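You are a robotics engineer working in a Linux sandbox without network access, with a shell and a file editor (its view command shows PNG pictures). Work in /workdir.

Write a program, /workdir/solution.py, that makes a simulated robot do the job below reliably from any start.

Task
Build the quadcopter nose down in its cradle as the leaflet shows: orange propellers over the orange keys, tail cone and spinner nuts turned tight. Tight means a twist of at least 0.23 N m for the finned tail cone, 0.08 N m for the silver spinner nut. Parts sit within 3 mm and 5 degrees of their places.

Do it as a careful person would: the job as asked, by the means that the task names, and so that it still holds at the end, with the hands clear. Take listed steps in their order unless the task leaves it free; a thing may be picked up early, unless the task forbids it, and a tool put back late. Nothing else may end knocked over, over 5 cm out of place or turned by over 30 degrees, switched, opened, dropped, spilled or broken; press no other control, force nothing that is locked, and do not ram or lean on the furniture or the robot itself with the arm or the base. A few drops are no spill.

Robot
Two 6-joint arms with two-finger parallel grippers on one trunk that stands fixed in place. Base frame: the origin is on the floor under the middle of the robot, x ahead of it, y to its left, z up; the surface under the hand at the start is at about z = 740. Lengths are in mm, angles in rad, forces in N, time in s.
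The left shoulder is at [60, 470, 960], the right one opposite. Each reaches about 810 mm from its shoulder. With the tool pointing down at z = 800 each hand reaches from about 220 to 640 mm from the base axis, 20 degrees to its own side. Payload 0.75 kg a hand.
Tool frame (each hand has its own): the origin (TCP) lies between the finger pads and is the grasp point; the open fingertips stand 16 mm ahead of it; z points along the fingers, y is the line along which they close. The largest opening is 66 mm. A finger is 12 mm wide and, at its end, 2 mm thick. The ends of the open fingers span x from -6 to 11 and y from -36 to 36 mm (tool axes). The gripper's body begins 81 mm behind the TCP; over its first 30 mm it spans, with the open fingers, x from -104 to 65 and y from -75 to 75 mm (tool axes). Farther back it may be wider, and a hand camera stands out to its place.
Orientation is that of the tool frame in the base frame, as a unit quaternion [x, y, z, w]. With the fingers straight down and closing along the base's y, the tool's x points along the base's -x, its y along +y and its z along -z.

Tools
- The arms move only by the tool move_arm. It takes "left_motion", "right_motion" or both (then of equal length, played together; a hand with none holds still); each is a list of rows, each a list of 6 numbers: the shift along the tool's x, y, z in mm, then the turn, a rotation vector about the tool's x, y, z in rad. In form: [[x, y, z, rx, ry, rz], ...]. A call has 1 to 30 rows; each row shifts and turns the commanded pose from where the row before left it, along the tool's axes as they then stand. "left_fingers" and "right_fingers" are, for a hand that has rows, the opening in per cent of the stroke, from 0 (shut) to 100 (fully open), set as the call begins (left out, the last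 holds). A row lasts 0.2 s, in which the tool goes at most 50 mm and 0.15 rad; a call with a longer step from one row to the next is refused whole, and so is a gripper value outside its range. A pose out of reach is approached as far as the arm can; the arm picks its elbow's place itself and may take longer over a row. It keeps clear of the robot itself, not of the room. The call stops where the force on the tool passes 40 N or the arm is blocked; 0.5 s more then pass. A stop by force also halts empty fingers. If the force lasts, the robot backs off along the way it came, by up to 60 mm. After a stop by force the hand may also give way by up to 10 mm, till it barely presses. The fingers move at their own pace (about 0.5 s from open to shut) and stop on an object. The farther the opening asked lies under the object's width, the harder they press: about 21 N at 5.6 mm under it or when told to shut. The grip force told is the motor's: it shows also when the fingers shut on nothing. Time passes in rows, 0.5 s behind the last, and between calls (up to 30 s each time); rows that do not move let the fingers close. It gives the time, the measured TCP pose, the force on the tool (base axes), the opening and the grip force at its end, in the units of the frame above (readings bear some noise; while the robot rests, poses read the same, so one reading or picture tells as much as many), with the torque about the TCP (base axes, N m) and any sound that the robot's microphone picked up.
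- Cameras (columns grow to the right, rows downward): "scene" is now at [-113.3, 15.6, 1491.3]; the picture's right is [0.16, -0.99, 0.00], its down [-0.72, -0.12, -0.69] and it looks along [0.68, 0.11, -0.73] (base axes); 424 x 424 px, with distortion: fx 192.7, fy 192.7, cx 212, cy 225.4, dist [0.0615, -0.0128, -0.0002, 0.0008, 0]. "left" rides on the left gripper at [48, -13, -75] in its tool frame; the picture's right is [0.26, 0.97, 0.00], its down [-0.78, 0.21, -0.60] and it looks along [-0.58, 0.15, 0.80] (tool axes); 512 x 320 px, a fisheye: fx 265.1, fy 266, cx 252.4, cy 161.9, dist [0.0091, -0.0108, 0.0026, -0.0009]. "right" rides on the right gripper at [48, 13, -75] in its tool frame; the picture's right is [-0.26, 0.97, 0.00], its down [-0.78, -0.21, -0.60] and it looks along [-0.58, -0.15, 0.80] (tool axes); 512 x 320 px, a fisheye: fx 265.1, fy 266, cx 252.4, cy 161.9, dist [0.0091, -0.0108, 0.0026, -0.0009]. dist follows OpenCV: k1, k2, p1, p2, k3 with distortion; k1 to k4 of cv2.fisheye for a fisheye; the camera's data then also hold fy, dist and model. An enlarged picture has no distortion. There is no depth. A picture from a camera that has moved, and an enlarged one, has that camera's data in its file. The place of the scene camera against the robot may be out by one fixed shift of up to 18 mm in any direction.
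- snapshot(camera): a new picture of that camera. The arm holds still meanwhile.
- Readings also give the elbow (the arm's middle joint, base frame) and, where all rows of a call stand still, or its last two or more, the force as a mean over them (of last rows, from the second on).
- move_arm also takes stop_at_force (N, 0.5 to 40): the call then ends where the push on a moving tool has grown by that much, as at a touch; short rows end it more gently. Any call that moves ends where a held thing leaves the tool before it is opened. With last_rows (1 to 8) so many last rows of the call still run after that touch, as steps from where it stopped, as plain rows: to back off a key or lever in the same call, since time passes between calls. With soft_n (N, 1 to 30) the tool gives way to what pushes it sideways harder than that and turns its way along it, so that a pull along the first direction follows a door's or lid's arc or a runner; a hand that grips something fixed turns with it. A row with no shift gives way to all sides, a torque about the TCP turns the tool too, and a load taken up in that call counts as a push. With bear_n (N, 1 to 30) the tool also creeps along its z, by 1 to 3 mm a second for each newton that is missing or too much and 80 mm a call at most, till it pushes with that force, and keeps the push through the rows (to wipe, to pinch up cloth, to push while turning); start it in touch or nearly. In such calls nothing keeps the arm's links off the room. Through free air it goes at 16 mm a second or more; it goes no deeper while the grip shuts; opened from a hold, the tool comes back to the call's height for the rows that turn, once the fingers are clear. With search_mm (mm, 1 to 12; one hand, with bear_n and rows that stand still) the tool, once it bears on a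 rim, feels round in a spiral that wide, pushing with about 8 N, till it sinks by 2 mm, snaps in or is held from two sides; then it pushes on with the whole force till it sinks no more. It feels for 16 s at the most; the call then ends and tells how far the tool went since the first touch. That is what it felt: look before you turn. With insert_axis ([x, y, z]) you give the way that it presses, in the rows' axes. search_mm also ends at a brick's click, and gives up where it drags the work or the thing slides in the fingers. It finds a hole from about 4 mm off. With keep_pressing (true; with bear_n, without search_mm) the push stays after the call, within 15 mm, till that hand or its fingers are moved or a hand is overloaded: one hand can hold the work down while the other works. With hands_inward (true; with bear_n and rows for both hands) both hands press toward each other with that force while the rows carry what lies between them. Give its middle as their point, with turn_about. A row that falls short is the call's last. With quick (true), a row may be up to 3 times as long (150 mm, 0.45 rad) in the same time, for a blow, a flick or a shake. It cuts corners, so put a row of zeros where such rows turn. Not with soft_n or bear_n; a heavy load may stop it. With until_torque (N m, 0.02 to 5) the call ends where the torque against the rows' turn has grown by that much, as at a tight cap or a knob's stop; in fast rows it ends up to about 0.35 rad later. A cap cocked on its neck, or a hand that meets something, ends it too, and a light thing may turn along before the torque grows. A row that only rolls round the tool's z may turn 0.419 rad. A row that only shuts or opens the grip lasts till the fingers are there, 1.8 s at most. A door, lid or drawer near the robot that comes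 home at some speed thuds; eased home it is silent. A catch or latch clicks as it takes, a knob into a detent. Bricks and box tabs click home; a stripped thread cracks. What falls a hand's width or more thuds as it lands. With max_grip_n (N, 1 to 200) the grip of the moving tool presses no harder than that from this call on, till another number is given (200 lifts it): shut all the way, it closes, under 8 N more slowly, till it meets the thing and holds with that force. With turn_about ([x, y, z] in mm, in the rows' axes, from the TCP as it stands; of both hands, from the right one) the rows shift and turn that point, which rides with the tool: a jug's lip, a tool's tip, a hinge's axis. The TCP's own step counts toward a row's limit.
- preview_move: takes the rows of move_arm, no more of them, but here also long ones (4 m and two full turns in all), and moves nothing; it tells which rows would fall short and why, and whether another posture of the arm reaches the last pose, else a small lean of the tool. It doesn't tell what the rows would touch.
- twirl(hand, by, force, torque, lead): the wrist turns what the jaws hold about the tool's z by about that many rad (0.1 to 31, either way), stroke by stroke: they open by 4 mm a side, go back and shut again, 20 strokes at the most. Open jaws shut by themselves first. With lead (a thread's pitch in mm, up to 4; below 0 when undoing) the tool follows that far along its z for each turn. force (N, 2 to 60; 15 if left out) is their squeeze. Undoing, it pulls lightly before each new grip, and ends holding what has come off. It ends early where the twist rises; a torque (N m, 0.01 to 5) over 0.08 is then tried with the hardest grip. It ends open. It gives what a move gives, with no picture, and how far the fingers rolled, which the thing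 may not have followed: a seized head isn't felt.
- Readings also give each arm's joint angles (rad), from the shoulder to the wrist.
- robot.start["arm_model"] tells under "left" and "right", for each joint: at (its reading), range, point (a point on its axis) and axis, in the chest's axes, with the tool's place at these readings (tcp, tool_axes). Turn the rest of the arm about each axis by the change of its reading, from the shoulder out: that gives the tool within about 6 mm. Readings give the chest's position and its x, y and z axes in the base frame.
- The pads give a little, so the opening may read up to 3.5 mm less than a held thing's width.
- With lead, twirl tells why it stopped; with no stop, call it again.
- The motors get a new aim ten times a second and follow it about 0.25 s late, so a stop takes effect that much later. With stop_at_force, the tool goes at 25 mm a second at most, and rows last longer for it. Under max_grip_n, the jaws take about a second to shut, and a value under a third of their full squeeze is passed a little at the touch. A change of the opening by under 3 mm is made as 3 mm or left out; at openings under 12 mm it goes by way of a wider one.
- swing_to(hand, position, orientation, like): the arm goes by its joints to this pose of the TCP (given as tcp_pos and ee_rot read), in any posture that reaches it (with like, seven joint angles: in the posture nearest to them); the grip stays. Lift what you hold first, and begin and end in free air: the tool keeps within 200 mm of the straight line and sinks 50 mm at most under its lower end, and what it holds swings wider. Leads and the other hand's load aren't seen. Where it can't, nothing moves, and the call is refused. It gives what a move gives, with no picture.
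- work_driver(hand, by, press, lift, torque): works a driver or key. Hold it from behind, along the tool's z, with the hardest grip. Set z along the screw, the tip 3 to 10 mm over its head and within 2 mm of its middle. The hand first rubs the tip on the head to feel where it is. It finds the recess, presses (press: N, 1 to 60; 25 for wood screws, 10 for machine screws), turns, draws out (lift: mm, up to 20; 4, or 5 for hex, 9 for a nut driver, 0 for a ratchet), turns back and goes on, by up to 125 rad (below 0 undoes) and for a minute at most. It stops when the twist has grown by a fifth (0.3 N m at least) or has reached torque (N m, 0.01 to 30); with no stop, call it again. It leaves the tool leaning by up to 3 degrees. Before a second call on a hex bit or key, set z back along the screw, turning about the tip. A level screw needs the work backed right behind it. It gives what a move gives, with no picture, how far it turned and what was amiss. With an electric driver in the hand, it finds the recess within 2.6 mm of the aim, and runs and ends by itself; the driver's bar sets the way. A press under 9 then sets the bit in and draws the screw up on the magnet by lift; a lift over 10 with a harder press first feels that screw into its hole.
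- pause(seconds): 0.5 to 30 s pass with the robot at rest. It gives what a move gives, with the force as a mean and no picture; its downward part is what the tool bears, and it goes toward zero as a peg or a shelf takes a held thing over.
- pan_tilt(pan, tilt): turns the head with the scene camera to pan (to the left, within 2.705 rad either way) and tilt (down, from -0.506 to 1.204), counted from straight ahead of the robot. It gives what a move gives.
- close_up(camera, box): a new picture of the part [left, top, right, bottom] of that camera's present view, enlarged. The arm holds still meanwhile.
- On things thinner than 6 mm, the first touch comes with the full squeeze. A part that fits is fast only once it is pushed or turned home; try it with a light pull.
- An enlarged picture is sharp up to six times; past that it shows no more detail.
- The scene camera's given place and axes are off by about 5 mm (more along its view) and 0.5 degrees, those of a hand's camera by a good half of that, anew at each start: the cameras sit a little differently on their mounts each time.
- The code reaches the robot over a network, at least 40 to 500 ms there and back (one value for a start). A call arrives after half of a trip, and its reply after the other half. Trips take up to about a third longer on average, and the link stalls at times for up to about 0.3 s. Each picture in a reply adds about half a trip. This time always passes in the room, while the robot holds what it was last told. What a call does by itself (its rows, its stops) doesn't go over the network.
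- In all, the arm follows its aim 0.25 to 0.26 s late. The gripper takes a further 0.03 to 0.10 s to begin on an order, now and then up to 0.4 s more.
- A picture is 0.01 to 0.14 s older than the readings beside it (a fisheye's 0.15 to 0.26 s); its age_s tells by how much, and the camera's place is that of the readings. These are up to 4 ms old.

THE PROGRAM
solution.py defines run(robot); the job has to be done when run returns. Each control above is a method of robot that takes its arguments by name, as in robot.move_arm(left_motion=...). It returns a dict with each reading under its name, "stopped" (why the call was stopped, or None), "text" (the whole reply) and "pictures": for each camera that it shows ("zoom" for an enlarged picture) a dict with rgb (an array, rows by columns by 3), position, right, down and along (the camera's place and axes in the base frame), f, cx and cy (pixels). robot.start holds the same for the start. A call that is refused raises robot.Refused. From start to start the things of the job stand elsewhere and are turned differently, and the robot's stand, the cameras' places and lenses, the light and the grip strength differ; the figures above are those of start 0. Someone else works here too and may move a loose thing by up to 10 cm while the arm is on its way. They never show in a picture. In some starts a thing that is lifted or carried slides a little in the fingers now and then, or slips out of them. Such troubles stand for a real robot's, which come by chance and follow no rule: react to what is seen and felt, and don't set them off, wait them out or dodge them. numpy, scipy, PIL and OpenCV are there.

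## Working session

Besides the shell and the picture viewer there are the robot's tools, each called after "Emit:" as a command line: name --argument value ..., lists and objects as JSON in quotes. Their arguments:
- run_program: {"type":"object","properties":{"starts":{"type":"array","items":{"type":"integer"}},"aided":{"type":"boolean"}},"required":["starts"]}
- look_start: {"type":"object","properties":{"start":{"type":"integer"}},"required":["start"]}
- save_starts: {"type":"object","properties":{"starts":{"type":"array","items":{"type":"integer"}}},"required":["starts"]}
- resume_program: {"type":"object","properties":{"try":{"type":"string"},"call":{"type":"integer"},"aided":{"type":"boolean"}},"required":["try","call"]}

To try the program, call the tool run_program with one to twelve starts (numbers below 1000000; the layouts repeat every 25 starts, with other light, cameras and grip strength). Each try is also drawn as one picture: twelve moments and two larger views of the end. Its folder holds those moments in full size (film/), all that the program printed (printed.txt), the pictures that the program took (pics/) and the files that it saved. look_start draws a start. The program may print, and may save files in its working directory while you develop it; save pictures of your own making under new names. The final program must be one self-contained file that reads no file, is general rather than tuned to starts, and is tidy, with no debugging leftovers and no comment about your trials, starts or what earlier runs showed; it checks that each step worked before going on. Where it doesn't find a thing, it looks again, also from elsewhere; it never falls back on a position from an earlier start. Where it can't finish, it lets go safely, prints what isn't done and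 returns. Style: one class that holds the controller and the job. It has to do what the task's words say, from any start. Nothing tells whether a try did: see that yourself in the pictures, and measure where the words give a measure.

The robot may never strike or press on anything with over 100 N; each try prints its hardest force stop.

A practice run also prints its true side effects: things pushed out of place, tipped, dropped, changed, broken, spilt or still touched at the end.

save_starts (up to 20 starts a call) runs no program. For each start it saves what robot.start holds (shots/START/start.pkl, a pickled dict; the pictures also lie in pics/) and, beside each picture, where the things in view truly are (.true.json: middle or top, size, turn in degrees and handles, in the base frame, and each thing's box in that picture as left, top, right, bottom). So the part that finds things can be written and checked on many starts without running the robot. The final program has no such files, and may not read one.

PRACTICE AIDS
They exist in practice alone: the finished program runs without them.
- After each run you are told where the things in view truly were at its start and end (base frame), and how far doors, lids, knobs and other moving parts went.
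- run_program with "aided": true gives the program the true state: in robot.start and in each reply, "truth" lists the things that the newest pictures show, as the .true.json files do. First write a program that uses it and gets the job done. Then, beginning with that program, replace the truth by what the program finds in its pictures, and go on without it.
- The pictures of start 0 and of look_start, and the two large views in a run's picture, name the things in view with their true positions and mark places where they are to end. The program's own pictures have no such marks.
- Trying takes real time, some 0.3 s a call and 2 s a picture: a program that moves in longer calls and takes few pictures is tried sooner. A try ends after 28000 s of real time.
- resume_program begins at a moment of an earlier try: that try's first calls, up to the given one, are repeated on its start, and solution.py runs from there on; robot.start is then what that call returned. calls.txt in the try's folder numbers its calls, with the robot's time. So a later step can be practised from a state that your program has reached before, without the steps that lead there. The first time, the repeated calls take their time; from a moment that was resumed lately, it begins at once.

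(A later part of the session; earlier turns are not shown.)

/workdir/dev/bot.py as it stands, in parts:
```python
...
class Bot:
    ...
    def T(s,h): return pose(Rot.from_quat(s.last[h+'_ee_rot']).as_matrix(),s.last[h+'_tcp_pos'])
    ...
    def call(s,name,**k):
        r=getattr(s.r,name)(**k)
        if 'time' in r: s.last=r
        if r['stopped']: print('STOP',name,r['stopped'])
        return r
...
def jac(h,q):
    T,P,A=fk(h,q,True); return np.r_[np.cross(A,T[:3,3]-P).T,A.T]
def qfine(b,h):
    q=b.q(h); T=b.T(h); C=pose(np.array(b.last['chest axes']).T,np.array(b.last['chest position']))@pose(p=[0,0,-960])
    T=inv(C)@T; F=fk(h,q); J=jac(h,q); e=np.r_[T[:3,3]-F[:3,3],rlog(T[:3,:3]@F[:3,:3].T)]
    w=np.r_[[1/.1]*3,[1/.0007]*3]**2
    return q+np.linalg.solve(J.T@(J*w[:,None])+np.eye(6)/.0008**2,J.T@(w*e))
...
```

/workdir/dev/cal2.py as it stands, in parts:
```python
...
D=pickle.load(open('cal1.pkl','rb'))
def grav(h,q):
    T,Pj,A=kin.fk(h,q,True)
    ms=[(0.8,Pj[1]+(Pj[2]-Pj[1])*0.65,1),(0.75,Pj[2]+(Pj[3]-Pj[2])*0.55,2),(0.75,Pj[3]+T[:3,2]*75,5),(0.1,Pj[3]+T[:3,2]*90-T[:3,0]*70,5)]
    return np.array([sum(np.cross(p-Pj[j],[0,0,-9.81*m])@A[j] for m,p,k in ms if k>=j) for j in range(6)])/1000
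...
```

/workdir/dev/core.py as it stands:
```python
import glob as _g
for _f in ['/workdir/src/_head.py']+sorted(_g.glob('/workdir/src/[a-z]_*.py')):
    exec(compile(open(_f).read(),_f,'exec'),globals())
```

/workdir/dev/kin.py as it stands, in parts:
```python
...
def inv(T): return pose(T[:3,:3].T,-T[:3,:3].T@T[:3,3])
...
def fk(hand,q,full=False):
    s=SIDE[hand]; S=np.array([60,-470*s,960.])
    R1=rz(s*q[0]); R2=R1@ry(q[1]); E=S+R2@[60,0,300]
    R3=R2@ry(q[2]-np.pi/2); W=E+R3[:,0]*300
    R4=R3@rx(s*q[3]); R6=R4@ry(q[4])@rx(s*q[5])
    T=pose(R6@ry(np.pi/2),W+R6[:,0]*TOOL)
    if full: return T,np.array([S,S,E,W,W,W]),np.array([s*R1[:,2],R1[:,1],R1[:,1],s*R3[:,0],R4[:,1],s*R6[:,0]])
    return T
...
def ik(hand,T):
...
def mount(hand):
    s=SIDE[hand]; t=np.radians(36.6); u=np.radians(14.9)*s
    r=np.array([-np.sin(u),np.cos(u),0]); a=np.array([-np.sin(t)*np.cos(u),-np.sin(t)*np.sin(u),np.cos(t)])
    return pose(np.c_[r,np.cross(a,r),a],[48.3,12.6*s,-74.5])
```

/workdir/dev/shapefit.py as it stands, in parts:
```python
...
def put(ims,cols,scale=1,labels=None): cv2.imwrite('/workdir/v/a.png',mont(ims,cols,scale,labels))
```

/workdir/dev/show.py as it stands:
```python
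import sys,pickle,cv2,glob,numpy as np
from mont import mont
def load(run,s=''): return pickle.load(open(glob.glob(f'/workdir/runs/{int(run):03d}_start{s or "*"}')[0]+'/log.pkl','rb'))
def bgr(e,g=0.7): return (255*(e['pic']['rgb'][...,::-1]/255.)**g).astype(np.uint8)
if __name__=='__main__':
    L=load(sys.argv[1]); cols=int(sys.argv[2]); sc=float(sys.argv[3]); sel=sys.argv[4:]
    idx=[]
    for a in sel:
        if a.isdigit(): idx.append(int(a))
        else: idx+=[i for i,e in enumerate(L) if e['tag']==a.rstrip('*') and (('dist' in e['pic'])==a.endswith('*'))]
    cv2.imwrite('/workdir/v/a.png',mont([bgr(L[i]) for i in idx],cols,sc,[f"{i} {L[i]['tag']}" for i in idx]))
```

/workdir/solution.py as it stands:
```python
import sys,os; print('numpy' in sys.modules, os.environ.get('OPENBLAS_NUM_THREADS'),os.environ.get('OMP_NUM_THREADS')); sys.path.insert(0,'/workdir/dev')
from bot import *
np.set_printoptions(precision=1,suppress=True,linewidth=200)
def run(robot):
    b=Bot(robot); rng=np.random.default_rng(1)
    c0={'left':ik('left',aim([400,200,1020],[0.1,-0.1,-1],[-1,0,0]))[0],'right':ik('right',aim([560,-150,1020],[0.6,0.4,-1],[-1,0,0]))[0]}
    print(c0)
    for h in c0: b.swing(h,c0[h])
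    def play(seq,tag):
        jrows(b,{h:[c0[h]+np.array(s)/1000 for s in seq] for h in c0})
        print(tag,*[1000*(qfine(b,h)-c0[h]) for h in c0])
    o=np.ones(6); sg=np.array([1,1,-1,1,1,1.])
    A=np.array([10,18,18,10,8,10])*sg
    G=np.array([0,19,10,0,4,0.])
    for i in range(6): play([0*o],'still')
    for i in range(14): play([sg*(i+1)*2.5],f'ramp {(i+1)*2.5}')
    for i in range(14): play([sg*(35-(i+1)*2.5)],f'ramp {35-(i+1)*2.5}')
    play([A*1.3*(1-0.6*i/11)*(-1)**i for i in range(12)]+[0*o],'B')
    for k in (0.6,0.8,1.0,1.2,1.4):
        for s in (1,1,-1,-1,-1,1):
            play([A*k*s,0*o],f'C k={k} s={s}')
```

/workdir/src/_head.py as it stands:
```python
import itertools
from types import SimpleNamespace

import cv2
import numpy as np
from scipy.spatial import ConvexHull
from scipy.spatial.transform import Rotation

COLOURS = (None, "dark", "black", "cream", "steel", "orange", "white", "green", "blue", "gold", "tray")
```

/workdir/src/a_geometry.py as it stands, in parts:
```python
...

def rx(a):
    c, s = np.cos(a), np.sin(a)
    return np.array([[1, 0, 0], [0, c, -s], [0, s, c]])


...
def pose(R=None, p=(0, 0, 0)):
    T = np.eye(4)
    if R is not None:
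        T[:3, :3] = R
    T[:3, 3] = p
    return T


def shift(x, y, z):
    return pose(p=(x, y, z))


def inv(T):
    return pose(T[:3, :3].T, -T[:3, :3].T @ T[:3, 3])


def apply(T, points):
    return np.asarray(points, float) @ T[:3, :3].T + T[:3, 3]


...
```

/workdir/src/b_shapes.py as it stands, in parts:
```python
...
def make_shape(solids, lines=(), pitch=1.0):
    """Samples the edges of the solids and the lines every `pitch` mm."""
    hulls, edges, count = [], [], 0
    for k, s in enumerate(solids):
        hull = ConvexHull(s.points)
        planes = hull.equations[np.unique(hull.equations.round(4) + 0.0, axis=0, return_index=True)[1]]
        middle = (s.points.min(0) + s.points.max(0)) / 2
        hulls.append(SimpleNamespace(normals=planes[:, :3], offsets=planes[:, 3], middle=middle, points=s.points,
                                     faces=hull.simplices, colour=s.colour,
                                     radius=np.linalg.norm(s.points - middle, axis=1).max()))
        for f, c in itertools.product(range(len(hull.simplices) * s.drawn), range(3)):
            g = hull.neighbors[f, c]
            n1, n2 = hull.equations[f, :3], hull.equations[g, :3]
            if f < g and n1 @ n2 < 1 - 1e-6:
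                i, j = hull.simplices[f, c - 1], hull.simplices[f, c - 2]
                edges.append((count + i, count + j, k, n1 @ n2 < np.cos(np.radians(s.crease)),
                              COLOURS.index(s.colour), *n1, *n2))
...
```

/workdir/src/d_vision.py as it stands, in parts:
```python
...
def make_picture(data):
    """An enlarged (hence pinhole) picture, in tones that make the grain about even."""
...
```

```bash
cd /workdir; cat runs/008_start0/printed.txt | head -42
```

```text
True 1 1
{'left': array([0.7, 0.2, 1.5, 0. , 1.3, 0.7]), 'right': array([0.6, 0.4, 1.2, 0. , 0.9, 0.7])}
still [ 1.  27.3  2.9 -0.4  2.5  1.8] [ 0.6 11.2 11.1 -0.4 14.4  4.6]
still [ 1.1 27.1  2.9 -0.4  2.7  1.8] [ 0.7 11.3 10.7 -0.4 14.4  4.6]
still [ 0.7 27.   3.1 -0.1  2.8  1.6] [ 0.5 12.   9.6 -0.4 14.8  4.5]
still [ 0.6 26.7  3.4 -0.1  2.9  1.5] [ 0.6 12.8  8.5 -1.4 14.8  3.6]
still [ 0.6 26.4  3.8 -0.1  2.6  1.5] [ 0.5 13.1  7.9 -1.4 15.   3.5]
still [ 0.5 25.9  4.5 -0.1  2.1  1.5] [ 0.5 13.   7.8 -1.4 15.   3.5]
ramp 2.5 [ 1.  25.6  4.4  0.   2.4  1.7] [ 0.3 12.9  8.5 -2.  10.7  4.7]
ramp 5.0 [ 0.4 25.3  4.8  3.4  2.7  2.2] [ 0.7 12.9  8.7  1.7  7.4  6.3]
ramp 7.5 [ 3.  25.   4.9  2.9  2.9  5. ] [ 0.5 13.   8.6 12.1  8.   4. ]
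ramp 10.0 [ 6.4 24.5  5.1  4.7 14.9  9.7] [ 3.7 15.4  7.7 12.7 10.5  4.5]
ramp 12.5 [ 6.8 24.6  4.7  4.6 14.9 10.3] [ 7.8 18.1  7.2 11.5 10.6  5.5]
ramp 15.0 [ 8.7 25.1 -3.4 12.6 20.5 12.8] [ 8.1 20.4  6.3 13.7 14.   8.4]
ramp 17.5 [12.7 25.2 -4.5 12.4 20.5 15.7] [12.3 24.2  4.8 14.5 16.7 14.7]
ramp 20.0 [16.6 27.  -6.3 12.3 21.  19.2] [16.2 23.9  4.5 14.7 17.  19.2]
ramp 22.5 [16.5 28.5 -6.4 15.7 23.3 18.8] [18.2 25.8  0.4 16.8 24.1 23.9]
ramp 25.0 [20.  32.1 -8.7 17.3 24.5 21.5] [19.5 33.4 -6.3 24.3 28.5 24.1]
ramp 27.5 [ 23.4  34.2 -11.   20.3  27.8  25.4] [24.9 34.4 -7.6 24.3 27.7 23.7]
ramp 30.0 [ 24.5  34.6 -11.6  27.7  23.3  26.4] [ 25.2  38.2 -12.6  27.   34.2  25.8]
ramp 32.5 [ 26.9  34.6 -11.5  27.9  23.5  28.6] [ 29.4  41.2 -15.9  27.7  34.8  32.4]
ramp 35.0 [ 28.7  46.1 -21.7  31.2  38.8  30.9] [ 30.3  43.7 -19.1  29.7  39.2  36.6]
ramp 32.5 [ 28.9  46.1 -22.   32.4  34.2  32.8] [ 30.5  43.7 -19.1  31.1  38.7  37.4]
ramp 30.0 [ 29.1  46.3 -22.1  32.4  34.1  32.8] [ 30.6  44.5 -20.   32.2  31.7  30.4]
ramp 27.5 [ 29.4  46.1 -22.   25.9  30.3  31.6] [ 30.6  44.6 -19.8  31.7  32.8  29.7]
ramp 25.0 [ 29.6  46.1 -22.   25.6  30.3  32.6] [ 29.6  43.9 -14.   31.   23.5  25.1]
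ramp 22.5 [ 27.5  45.4 -20.   25.8  28.8  30. ] [ 24.   43.6 -13.2  30.3  23.4  18.7]
ramp 20.0 [ 25.4  46.1 -19.2  21.1  27.   28.4] [ 23.4  43.7 -13.2  31.3  21.7  14.8]
ramp 17.5 [ 23.9  44.7 -12.   20.4  17.7  24.6] [ 24.   43.6 -12.9  11.4  21.4  21.5]
ramp 15.0 [ 22.4  44.5 -12.6  20.5  17.9  23.3] [ 21.3  43.4 -12.9  11.4  23.8  21.2]
ramp 12.5 [18.7 38.3 -7.2 12.7 12.6 19.1] [ 15.6  43.  -10.   19.1  20.1  10.3]
ramp 10.0 [19.1 37.7 -7.  10.3 16.3 19.5] [15.1 43.1 -6.8 14.1 16.2  8.6]
ramp 7.5 [11.7 37.8 -7.5  9.8 14.6 12.4] [10.4 41.5 -5.2 13.8 16.3  3.8]
ramp 5.0 [ 8.1 35.  -7.1 10.  14.3  7. ] [10.6 41.1 -5.3  3.  16.4  6.5]
ramp 2.5 [ 3.6 32.9 -5.  10.5 11.3  2.7] [ 5.4 37.4 -1.6  6.3 13.  -1.3]
ramp 0.0 [ 2.8 24.4  6.5  1.4  0.6  3. ] [ 0.6 35.8  0.1  9.4 11.9 -7. ]
B [ 0.8 21.7 10.2 -2.5  3.1 -2.2] [-0.3 18.1 16.7 -2.5  2.6  2.8]
C k=0.6 s=1 [ 0.8 22.   8.4  1.   6.4 -0.4] [ 0.  18.4  2.5  0.6 14.3  3.9]
C k=0.6 s=1 [ 1.  21.2  8.8  1.4  1.6 -0.4] [ 0.3 17.9  3.1 -1.7  9.7  5.7]
C k=0.6 s=-1 [-0.9 20.6  8.9  1.6  1.5 -2.3] [-0.5 18.  11.7 -4.   3.3  2.1]
C k=0.6 s=-1 [-0.7 20.3  9.   0.8  3.4 -2.2] [-0.5 18.  12.4 -0.6  2.7  3.5]
C k=0.6 s=-1 [-0.9 19.2 10.3  1.2  0.8 -3.2] [-0.5 17.7 12.8 -5.9  0.2  3.5]
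```

```bash
cd /workdir; python3 - <<'E'
s=open('solution.py').read()
s=s[:s.index("    for i in range(6): play")]+'''    def raw(rows,tag,n=8):
        Q=[];P=[]
        for i in range(n):
            b.call('move_arm',left_motion=rows,right_motion=rows)
            Q.append(np.r_[1000*(qfine(b,'left')-c0['left']),1000*(qfine(b,'right')-c0['right'])]); P.append(np.r_[b.T('left')[:3,3],b.T('right')[:3,3]])
        print(tag,'sd',np.sqrt((np.diff(Q,axis=0)**2).mean(0)/2),np.sqrt((np.diff(P,axis=0)**2).mean(0)/2))
    def ob(v): return [list(map(float,v)),[-float(x) for x in v]]
    raw(ob([0]*6),'zero')
    for a in (0.01,0.3,2,6): raw(ob([a,0,0,0,0,0]),f'x {a}')
    for a in (2,6,20): raw(ob([0,0,a,0,0,0]),f'z {a}')
    for a in (0.0001,0.001,0.005,0.02): raw(ob([0,0,0,a,0,0]),f'rx {a}')
    for a in (0.005,0.05): raw(ob([0,0,0,0,0,a]),f'rz {a}')
    raw([[0,0,-4,0,0,0]]*5+[[0,0,2,0,0,0]]*10,'z slow 2')
    raw([[0,0,-4,0,0,0]]*5+[[0,0,1,0,0,0]]*20,'z slow 1')
    raw([[0,0,-10,0,0,0]]*2+[[0,0,5,0,0,0]]*4,'z 5')
'''
open('solution.py','w').write(s)
E
```

```text
(no output)
```

Emit:
run_program --starts '[0]' --aided true

```text
start 0: the program ran to its end; ended at 206 s after 138 calls; force stops 0; side effects: none; picture: runs/009_start0/film.png
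truly, at the start (base frame, mm): keyed fuselage middle [483.0, -61.0, 832.0], turned -90.0 degrees; green slim pack middle [548.0, 71.0, 770.0], turned 57.0 degrees; round controller middle [372.0, 56.0, 753.0], turned -172.0 degrees; motor wing middle [306.0, 296.0, 775.0], turned -82.0 degrees; orange propeller middle [353.0, -62.0, 761.0], turned -70.0 degrees; motor wing middle [594.0, 470.0, 777.0], turned 45.0 degrees; white propeller middle [354.0, -169.0, 761.0], turned -70.0 degrees; motor wing middle [513.0, 271.0, 775.0], turned -178.0 degrees; orange propeller middle [403.0, -62.0, 761.0], turned -70.0 degrees; motor wing middle [542.0, 173.0, 775.0], turned 101.0 degrees; white propeller middle [404.0, -169.0, 761.0], turned -70.0 degrees; finned tail cone middle [676.0, -133.0, 775.0], turned -110.0 degrees; silver spinner nut middle [599.0, -335.0, 749.0], turned -121.0 degrees; silver spinner nut middle [319.0, 125.0, 749.0], turned -112.0 degrees; silver spinner nut middle [400.0, -314.0, 749.0], turned 31.0 degrees; silver spinner nut middle [413.0, -254.0, 755.0], turned -63.0 degrees
truly, at the end (base frame, mm): keyed fuselage middle [483.0, -61.0, 832.0], turned -90.0 degrees; green slim pack middle [548.0, 71.0, 770.0], turned 57.0 degrees; round controller middle [372.0, 56.0, 753.0], turned -172.0 degrees; motor wing middle [306.0, 296.0, 775.0], turned -82.0 degrees; orange propeller middle [353.0, -62.0, 761.0], turned -70.0 degrees; motor wing middle [594.0, 470.0, 777.0], turned 45.0 degrees; white propeller middle [354.0, -169.0, 761.0], turned -70.0 degrees; motor wing middle [513.0, 271.0, 775.0], turned -178.0 degrees; orange propeller middle [403.0, -62.0, 761.0], turned -70.0 degrees; motor wing middle [542.0, 173.0, 775.0],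 turned 101.0 degrees; white propeller middle [404.0, -169.0, 761.0], turned -70.0 degrees; finned tail cone middle [676.0, -133.0, 775.0], turned -110.0 degrees; silver spinner nut middle [599.0, -335.0, 749.0], turned -121.0 degrees; silver spinner nut middle [319.0, 125.0, 749.0], turned -112.0 degrees; silver spinner nut middle [400.0, -314.0, 749.0], turned 31.0 degrees; silver spinner nut middle [413.0, -254.0, 755.0], turned -63.0 degrees
True 1 1
{'left': array([0.7, 0.2, 1.5, 0. , 1.3, 0.7]), 'right': array([0.6, 0.4, 1.2, 0. , 0.9, 0.7])}
zero sd [0.1 0.3 0.4 0.1 0.2 0.1 0.1 0.3 0.5 0.3 0.3 0.2] [0.1 0.1 0.  0.1 0.1 0.1]
x 0.01 sd [0.2 0.2 0.2 0.2 0.2 0.1 0.1 0.2 0.3 0.2 0.4 0.1] [0.  0.  0.  0.1 0.  0. ]
x 0.3 sd [0.1 0.2 0.3 0.3 0.6 0.3 0.2 0.2 0.4 0.1 0.5 0.2] [0.1 0.1 0.1 0.1 0.1 0.1]
x 2 sd [0.1 0.2 0.3 0.2 1.  0.1 0.2 0.3 0.7 0.3 0.8 0.4] [0.2 0.1 0.1 0.2 0.1 0.2]
x 6 sd [0.7 0.5 1.8 0.4 1.4 0.7 0.2 0.2 3.8 0.6 3.2 0.3] [0.3 0.3 0.6 0.3 0.2 1.2]
z 2 sd [0.1 0.2 0.6 0.1 1.5 0.1 0.2 0.2 0.8 0.4 0.3 0.5] [0.3 0.2 0.2 0.1 0.1 0.3]
z 6 sd [0.1 0.2 0.4 0.3 1.1 0.1 0.2 0.7 0.6 0.4 1.  0.5] [0.2 0.2 0.1 0.2 0.1 0.3]
z 20 sd [0.3 0.5 3.  0.4 1.6 0.4 0.2 2.8 4.3 0.2 3.5 0.1] [0.5 0.3 1.1 0.6 0.4 0.8]
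rx 0.0001 sd [0.2 0.3 1.9 0.3 0.9 0.1 0.1 0.3 0.3 0.2 0.8 0. ] [0.3 0.2 0.5 0.1 0.1 0.1]
rx 0.001 sd [0.2 0.1 0.3 0.3 0.8 0.1 0.  0.2 0.3 0.  0.3 0. ] [0.1 0.1 0.1 0.  0.  0.1]
rx 0.005 sd [0.1 0.1 0.3 0.  0.4 0.  0.1 0.3 0.4 0.4 1.5 0.5] [0.  0.  0.1 0.2 0.1 0.2]
rx 0.02 sd [0.1 0.2 1.1 1.  2.4 1.3 0.2 0.3 1.3 3.9 2.5 3. ] [0.5 0.3 0.4 0.6 0.4 0.5]
rz 0.005 sd [0.1 0.3 0.5 0.3 0.4 0.1 0.1 0.2 0.4 0.2 0.4 0.4] [0.1 0.1 0.1 0.1 0.1 0.1]
rz 0.05 sd [0.2 0.1 0.5 1.1 3.  3.  0.1 0.2 0.5 2.8 1.7 3.1] [0.5 0.3 0.2 0.4 0.3 0.2]
z slow 2 sd [0.2 0.3 1.6 0.2 0.6 0.3 0.1 1.5 3.  0.3 3.3 0.6] [0.3 0.1 0.4 0.4 0.2 1. ]
z slow 1 sd [0.3 0.3 2.4 0.3 1.3 0.6 0.1 1.7 3.1 0.5 0.8 0.2] [0.2 0.3 0.8 0.5 0.4 0.5]
z 5 sd [0.2 0.2 2.  0.4 1.5 0.1 0.1 2.  1.8 0.3 1.8 0. ] [0.2 0.3 0.6 0.1 0.1 0.7]
```

```bash
cd /workdir
cd dev; export OPENBLAS_NUM_THREADS=1; cat > cal3.py <<'E'
from cal2 import *
from bot import jac,qfine
class B: 
    def __init__(s,r): s.last=r
    def T(s,h): return pose(Rotation.from_quat(s.last[h+'_ee_rot']).as_matrix(),s.last[h+'_tcp_pos'])
    def q(s,h): return np.array(s.last[h+'_joint angles'])[[0,1,3,4,5,6]]
np.set_printoptions(precision=4)
for s in D:
  for h in ('left','right'):
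    rows=[r for r in D[s][1] if r['h']==h]
    M=np.array([gap(kin.mount(h),inv(B(r['read']).T(h))@r['told']) for r in rows]); 
    F=np.array([gap(kin.fk(h,B(r['read']).q(h)),B(r['read']).T(h)) for r in rows])
    dq=[];tau=[];G=[]
    for r in rows:
        b=B(r['read']); q=qfine(b,h); c=min(kin.ik(h,r['cmd']),key=lambda x:abs(x-q).sum())
        dq.append(1000*(q-c)); J=jac(h,q); J[:3]/=1000
        tau.append(J.T@np.r_[r['read'][h+'_mean force'],r['read'][h+'_wrist_torque']]); G.append(grav(h,q))
    dq,tau,G=map(np.array,(dq,tau,G))
    print(s,h,'mount',M.mean(0),'fk',F.std(0))
    for j in range(6):
        A=np.c_[dq[:,j],G[:,j],np.ones(len(G))] if j else np.c_[dq[:,j],np.ones(len(G))]
        x=np.linalg.lstsq(A,tau[:,j],rcond=None)[0]
        if s!=4 : print(f'   j{j} K={x[0]*1000:.1f} sag',np.round(-x[1:]/x[0],2),'res %.2f'%(tau[:,j]-A@x).std(),'tau sd %.2f max %.2f'%(tau[:,j].std(),abs(tau[:,j]).max()), 'dq %.1f +- %.1f'%(dq[:,j].mean(),dq[:,j].std()),'G %.2f +- %.2f'%(G[:,j].mean(),G[:,j].std()))
E
python3 cal3.py
```

```text
3 left mount [-0.1221  0.0291  0.0058 -0.0007 -0.0018  0.0026] fk [0.3691 0.3537 0.4119 0.001  0.0012 0.0011]
   j0 K=7.3 sag [5.12] res 0.29 tau sd 0.30 max 0.77 dq -1.0 +- 4.4 G 0.00 +- 0.00
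   j1 K=-19.3 sag [  6.9  -20.51] res 0.44 tau sd 0.50 max 1.18 dq 21.4 +- 11.7 G 7.85 +- 0.60
   j2 K=140.3 sag [ 17.15 -57.54] res 0.58 tau sd 1.36 max 1.90 dq 10.1 +- 8.5 G 3.90 +- 0.06
   j3 K=-1.7 sag [82.65 -4.61] res 0.10 tau sd 0.10 max 0.30 dq 0.4 +- 4.5 G 0.05 +- 0.17
   j4 K=-97.4 sag [-61.82  14.23] res 0.93 tau sd 1.03 max 1.70 dq 2.1 +- 3.6 G 0.19 +- 0.05
   j5 K=5.3 sag [4.34 0.16] res 0.04 tau sd 0.05 max 0.12 dq -1.4 +- 6.6 G -0.01 +- 0.01
3 right mount [ 0.027  -0.3442 -0.1018 -0.0002 -0.0002  0.0008] fk [0.3007 0.3657 0.355  0.001  0.001  0.0011]
   j0 K=2.0 sag [-20.76] res 0.36 tau sd 0.36 max 0.77 dq -0.3 +- 4.6 G 0.00 +- 0.00
   j1 K=-15.2 sag [-1.22 48.08] res 0.35 tau sd 0.40 max 0.92 dq 22.9 +- 11.9 G 8.02 +- 0.58
   j2 K=90.3 sag [ 21.48 -72.94] res 0.80 tau sd 1.12 max 1.65 dq 9.9 +- 8.6 G 3.84 +- 0.08
   j3 K=0.0 sag [ 909.97 -657.98] res 0.08 tau sd 0.08 max 0.18 dq -50.1 +- 400.2 G 0.16 +- 0.19
   j4 K=-0.1 sag [ 8006.64 -1404.39] res 0.97 tau sd 0.97 max 1.71 dq 32.4 +- 236.1 G 0.16 +- 0.04
   j5 K=-0.0 sag [-16228.45    577.69] res 0.04 tau sd 0.04 max 0.10 dq 52.4 +- 400.0 G 0.02 +- 0.02
4 left mount [-0.3306  0.2862 -0.0667 -0.0011 -0.0006  0.0003] fk [0.3652 0.4891 0.3539 0.0012 0.0012 0.0011]Traceback (most recent call last):
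  File "/workdir/dev/cal3.py", line 15, in <module>
    b=B(r['read']); q=qfine(b,h); c=min(kin.ik(h,r['cmd']),key=lambda x:abs(x-q).sum())
                                    ~~~^^^^^^^^^^^^^^^^^^^^^^^^^^^^^^^^^^^^^^^^^^^^^^^^
ValueError: min() iterable argument is empty
```

```bash
cd /workdir; python3 - <<'E'
s=open('src/a_geometry.py').read()
a=s.index('def rx(a)'); b=s.index('def shift(')
s=s[:a]+'''def about(axis, angle):
    """The rotation matrix, or matrices, about the axis numbered 0, 1 or 2."""
    R = np.zeros(np.shape(angle) + (3, 3))
    i, j = (axis + 1) % 3, (axis + 2) % 3
    R[..., axis, axis] = 1
    R[..., i, i] = R[..., j, j] = np.cos(angle)
    R[..., j, i] = np.sin(angle)
    R[..., i, j] = -R[..., j, i]
    return R


rx, ry, rz = (functools.partial(about, axis) for axis in range(3))


def pose(R=np.eye(3), p=(0, 0, 0)):
    T = np.zeros(np.broadcast_shapes(np.shape(R)[:-2], np.shape(p)[:-1]) + (4, 4))
    T[..., :3, :3], T[..., :3, 3], T[..., 3, 3] = R, p, 1
    return T


'''+s[b:]
s=s.replace('''    return pose(T[:3, :3].T, -T[:3, :3].T @ T[:3, 3])''','''    R = T[..., :3, :3].swapaxes(-1, -2)
    return pose(R, -(R @ T[..., :3, 3:])[..., 0])''')
s=s.replace('''    return np.asarray(points, float) @ T[:3, :3].T + T[:3, 3]''','''    points = np.asarray(points, float)
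    return points @ T[..., :3, :3].swapaxes(-1, -2) + (T[..., :3, 3] if points.ndim == 1 else T[..., None, :3, 3])''')
s+='''

# ---------------------------------------------------------------- the arms

HANDS = ("left", "right")
SIDE = {"left": -1, "right": 1}
OTHER = {"left": "right", "right": "left"}
UPPER_ARM, FOREARM, WRIST_TO_TCP = np.array([60.0, 0, 300]), 300.0, 199.75
LOWEST = np.array([-1.3, -1.2, 0.42, -2.9, 0.2, -2.93])     # joint limits, with the wrist always bent one way
HIGHEST = np.array([2.0, 1.19, 2.95, 2.9, 2.1, 2.93])
STROKE = 66.0


def shoulder(hand):
    return np.array([60.0, -470.0 * SIDE[hand], 960.0])


def chain(hand, q):
    """The tool's pose, and a point on each joint's axis with its direction, for joint angles (..., 6)."""
    q, s = np.moveaxis(np.asarray(q, float), -1, 0), SIDE[hand]
    R1 = rz(s * q[0])
    R3 = R1 @ ry(q[1] + q[2] - np.pi / 2)
    R4 = R3 @ rx(s * q[3])
    R6 = R4 @ ry(q[4]) @ rx(s * q[5])
    elbow = shoulder(hand) + R1 @ ry(q[1]) @ UPPER_ARM
    wrist = elbow + R3[..., 0] * FOREARM
    base = shoulder(hand) + 0 * elbow
    return (pose(R6 @ ry(np.pi / 2), wrist + R6[..., 0] * WRIST_TO_TCP),
            np.stack([base, base, elbow, wrist, wrist, wrist], -2),
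            np.stack([s * R1[..., 2], R1[..., 1], R1[..., 1], s * R3[..., 0], R4[..., 1], s * R6[..., 0]], -2))


def forward(hand, q):
    return chain(hand, q)[0]


def jacobian(hand, q, point):
    """How a point that rides with the tool shifts, and how the tool turns, with each joint (base axes)."""
    _, points, axes = chain(hand, q)
    return np.r_[np.cross(axes, point - points).T, axes.T]


def inverse(hand, T):
    """The joint angles for tool poses (..., 4, 4). Out of reach, the elbow's angle is below its limit."""
    s, upper = SIDE[hand], np.linalg.norm(UPPER_ARM)
    w = T[..., :3, 3] - T[..., :3, 2] * WRIST_TO_TCP - shoulder(hand)
    d = np.linalg.norm(w, axis=-1)
    pan, rise = np.arctan2(w[..., 1], w[..., 0]), np.arcsin(w[..., 2] / d)
    lean = np.arctan2(UPPER_ARM[2], UPPER_ARM[0]) - rise \\
        - np.arccos(np.clip((upper ** 2 + d ** 2 - FOREARM ** 2) / (2 * upper * d), -1, 1))
    dip = np.arccos(np.clip((FOREARM ** 2 + d ** 2 - upper ** 2) / (2 * FOREARM * d), -1, 1)) - rise
    M = (rz(pan) @ ry(dip)).swapaxes(-1, -2) @ T[..., :3, :3] @ ry(-np.pi / 2)
    return np.stack([s * pan, lean, dip + np.pi / 2 - lean, s * np.arctan2(M[..., 1, 0], -M[..., 2, 0]),
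                     np.arccos(np.clip(M[..., 0, 0], -1, 1)), s * np.arctan2(M[..., 0, 1], M[..., 0, 2])], -1)


def weight_torques(hand, q):
    """The torque of the arm's own weight on each joint, in N m."""
    T, points, axes = chain(hand, q)
    masses = ((0.8, 0.35 * points[1] + 0.65 * points[2], 1), (0.75, 0.45 * points[2] + 0.55 * points[3], 2),
              (0.85, apply(T, (-8, 0, -123)), 5))
    return np.array([sum(np.cross(p - points[j], -Z) @ axes[j] * kg * 9.81e-3 for kg, p, last in masses if last >= j)
                     for j in range(6)])
'''
open('src/a_geometry.py','w').write(s)
s=open('src/_head.py').read().replace('import itertools','import functools\nimport itertools')
open('src/_head.py','w').write(s)
s=open('src/b_shapes.py').read()
s+='''

def skin(shape, pitch):
    """Points about `pitch` mm apart all over the shape's solids."""
    points = []
    for hull in shape.hulls:
        for corners in hull.points[hull.faces]:
            n = int(np.linalg.norm(corners - np.roll(corners, 1, 0), axis=1).max() / pitch * 1.5) + 1
            i, j = np.triu_indices(n + 1)
            points.append(np.c_[i, j - i, n - j] @ corners / n)
    points = np.vstack([*(hull.points for hull in shape.hulls), *points])
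    return points[np.unique(np.floor(points / pitch), axis=0, return_index=True)[1]]


def distances(shape, points, reach):
    """A lower bound of how far the points lie outside the shape (below 0: inside), up to `reach`."""
    out = np.full(len(points), float(reach))
    for hull in shape.hulls:
        i = np.flatnonzero(((points > hull.low - reach) & (points < hull.high + reach)).all(1))
        for part in np.array_split(i, 1 + len(i) // 4000):
            to_box = np.linalg.norm(np.maximum(hull.low - points[part], points[part] - hull.high).clip(0), axis=1)
            d = (points[part] @ hull.normals.T + hull.offsets).max(1)
            out[part] = np.minimum(out[part], np.where(d > 0, np.maximum(d, to_box), d))
    return out
'''
s=s.replace("faces=hull.simplices, colour=s.colour,","faces=hull.simplices, colour=s.colour, low=s.points.min(0), high=s.points.max(0),")
open('src/b_shapes.py','w').write(s)
E
python3 - <<'E'
import sys; sys.path.insert(0,'/workdir/dev')
from shapefit import *
L=load(5)
ims=[]
for i in (20,24,28):
    e=L[i]; pic=make_picture(e['pic'])
    ims.append(cv2.resize(bgr(e,0.55)[20:400,30:400],None,fx=1.7,fy=1.7,interpolation=cv2.INTER_CUBIC))
    T=pose(Rotation.from_quat(e['read']['left_ee_rot']).as_matrix(),e['read']['left_tcp_pos'])
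    print(pic.f/(inv(pic.told)@T)[2,3]*1.7,'px/mm', (inv(pic.told)@T)[:3,3],(pic.centre-[30,20])*1.7)
put(ims,3)
E
```

```text
3.6865064137542265 px/mm [ 99.85   2.07 524.69] [129.03 329.46]
3.676079516481494 px/mm [ 99.92   2.1  526.17] [129.03 329.46]
3.669339865979726 px/mm [ 99.83   3.7  527.14] [129.03 329.46]
```

View /workdir/v/a.png

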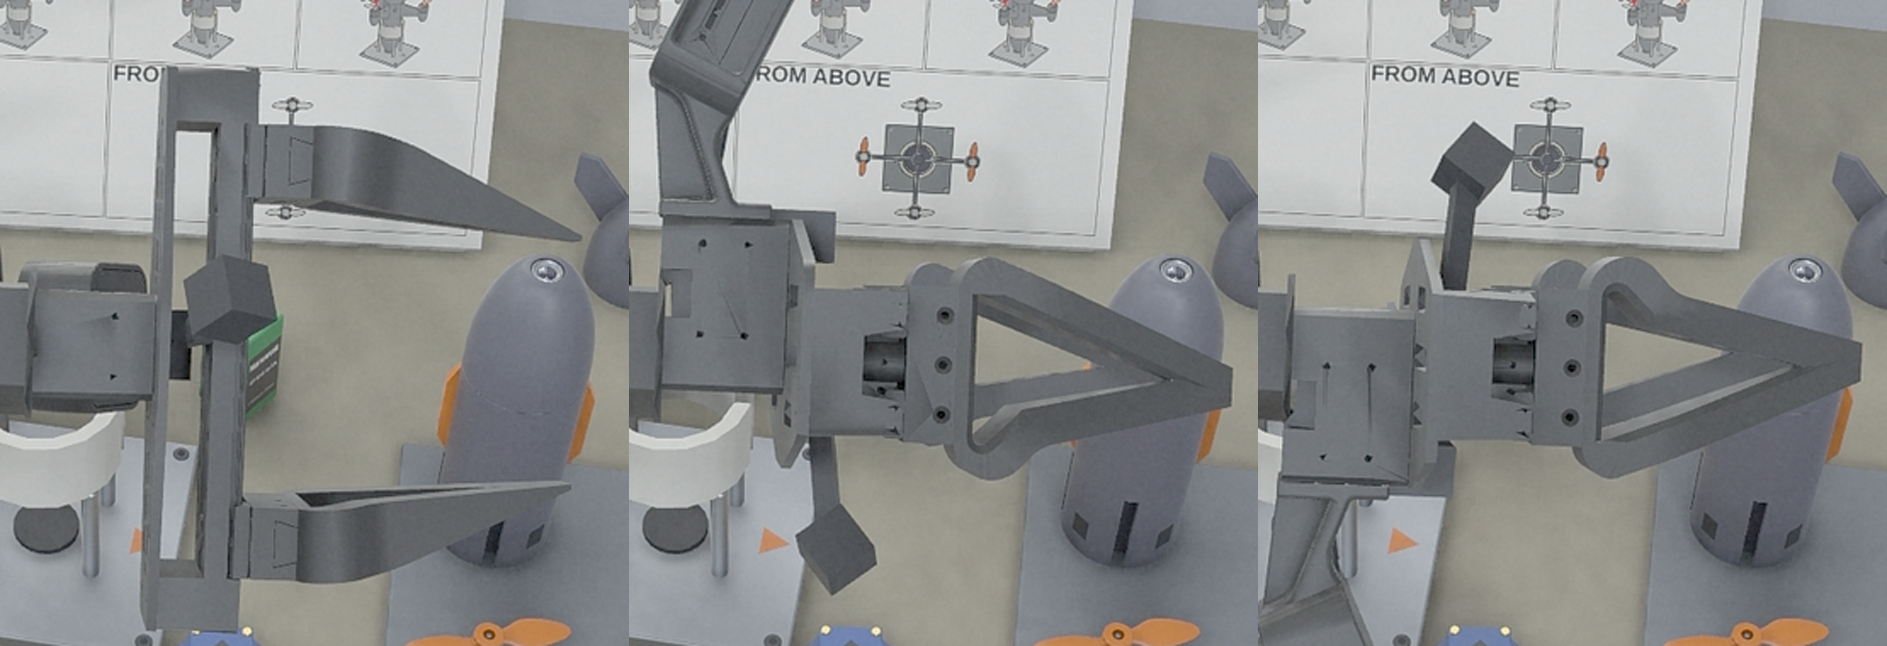

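```bash
cd /workdir; ls; ls src dev runs; wc -l src/*.py dev/*.py
```

```text
dev
pics
runs
shots
solution.py
src
start0
v
dev:
__pycache__
bot.py
cal1.pkl
cal1.py
cal2.py
cal3.py
core.py
kin.py
models.py
mont.py
params.json
shapefit.py
show.py

runs:
002_start0
003_start0
004_start0
005_start0
006_start3
006_start4
006_start5
007_start0
008_start0
009_start0

src:
_head.py
a_geometry.py
b_shapes.py
d_vision.py
   10 src/_head.py
  157 src/a_geometry.py
  124 src/b_shapes.py
  172 src/d_vision.py
   67 dev/bot.py
   15 dev/cal1.py
   39 dev/cal2.py
   23 dev/cal3.py
    3 dev/core.py
   44 dev/kin.py
   24 dev/models.py
   15 dev/mont.py
   48 dev/shapefit.py
   11 dev/show.py
  752 total
```

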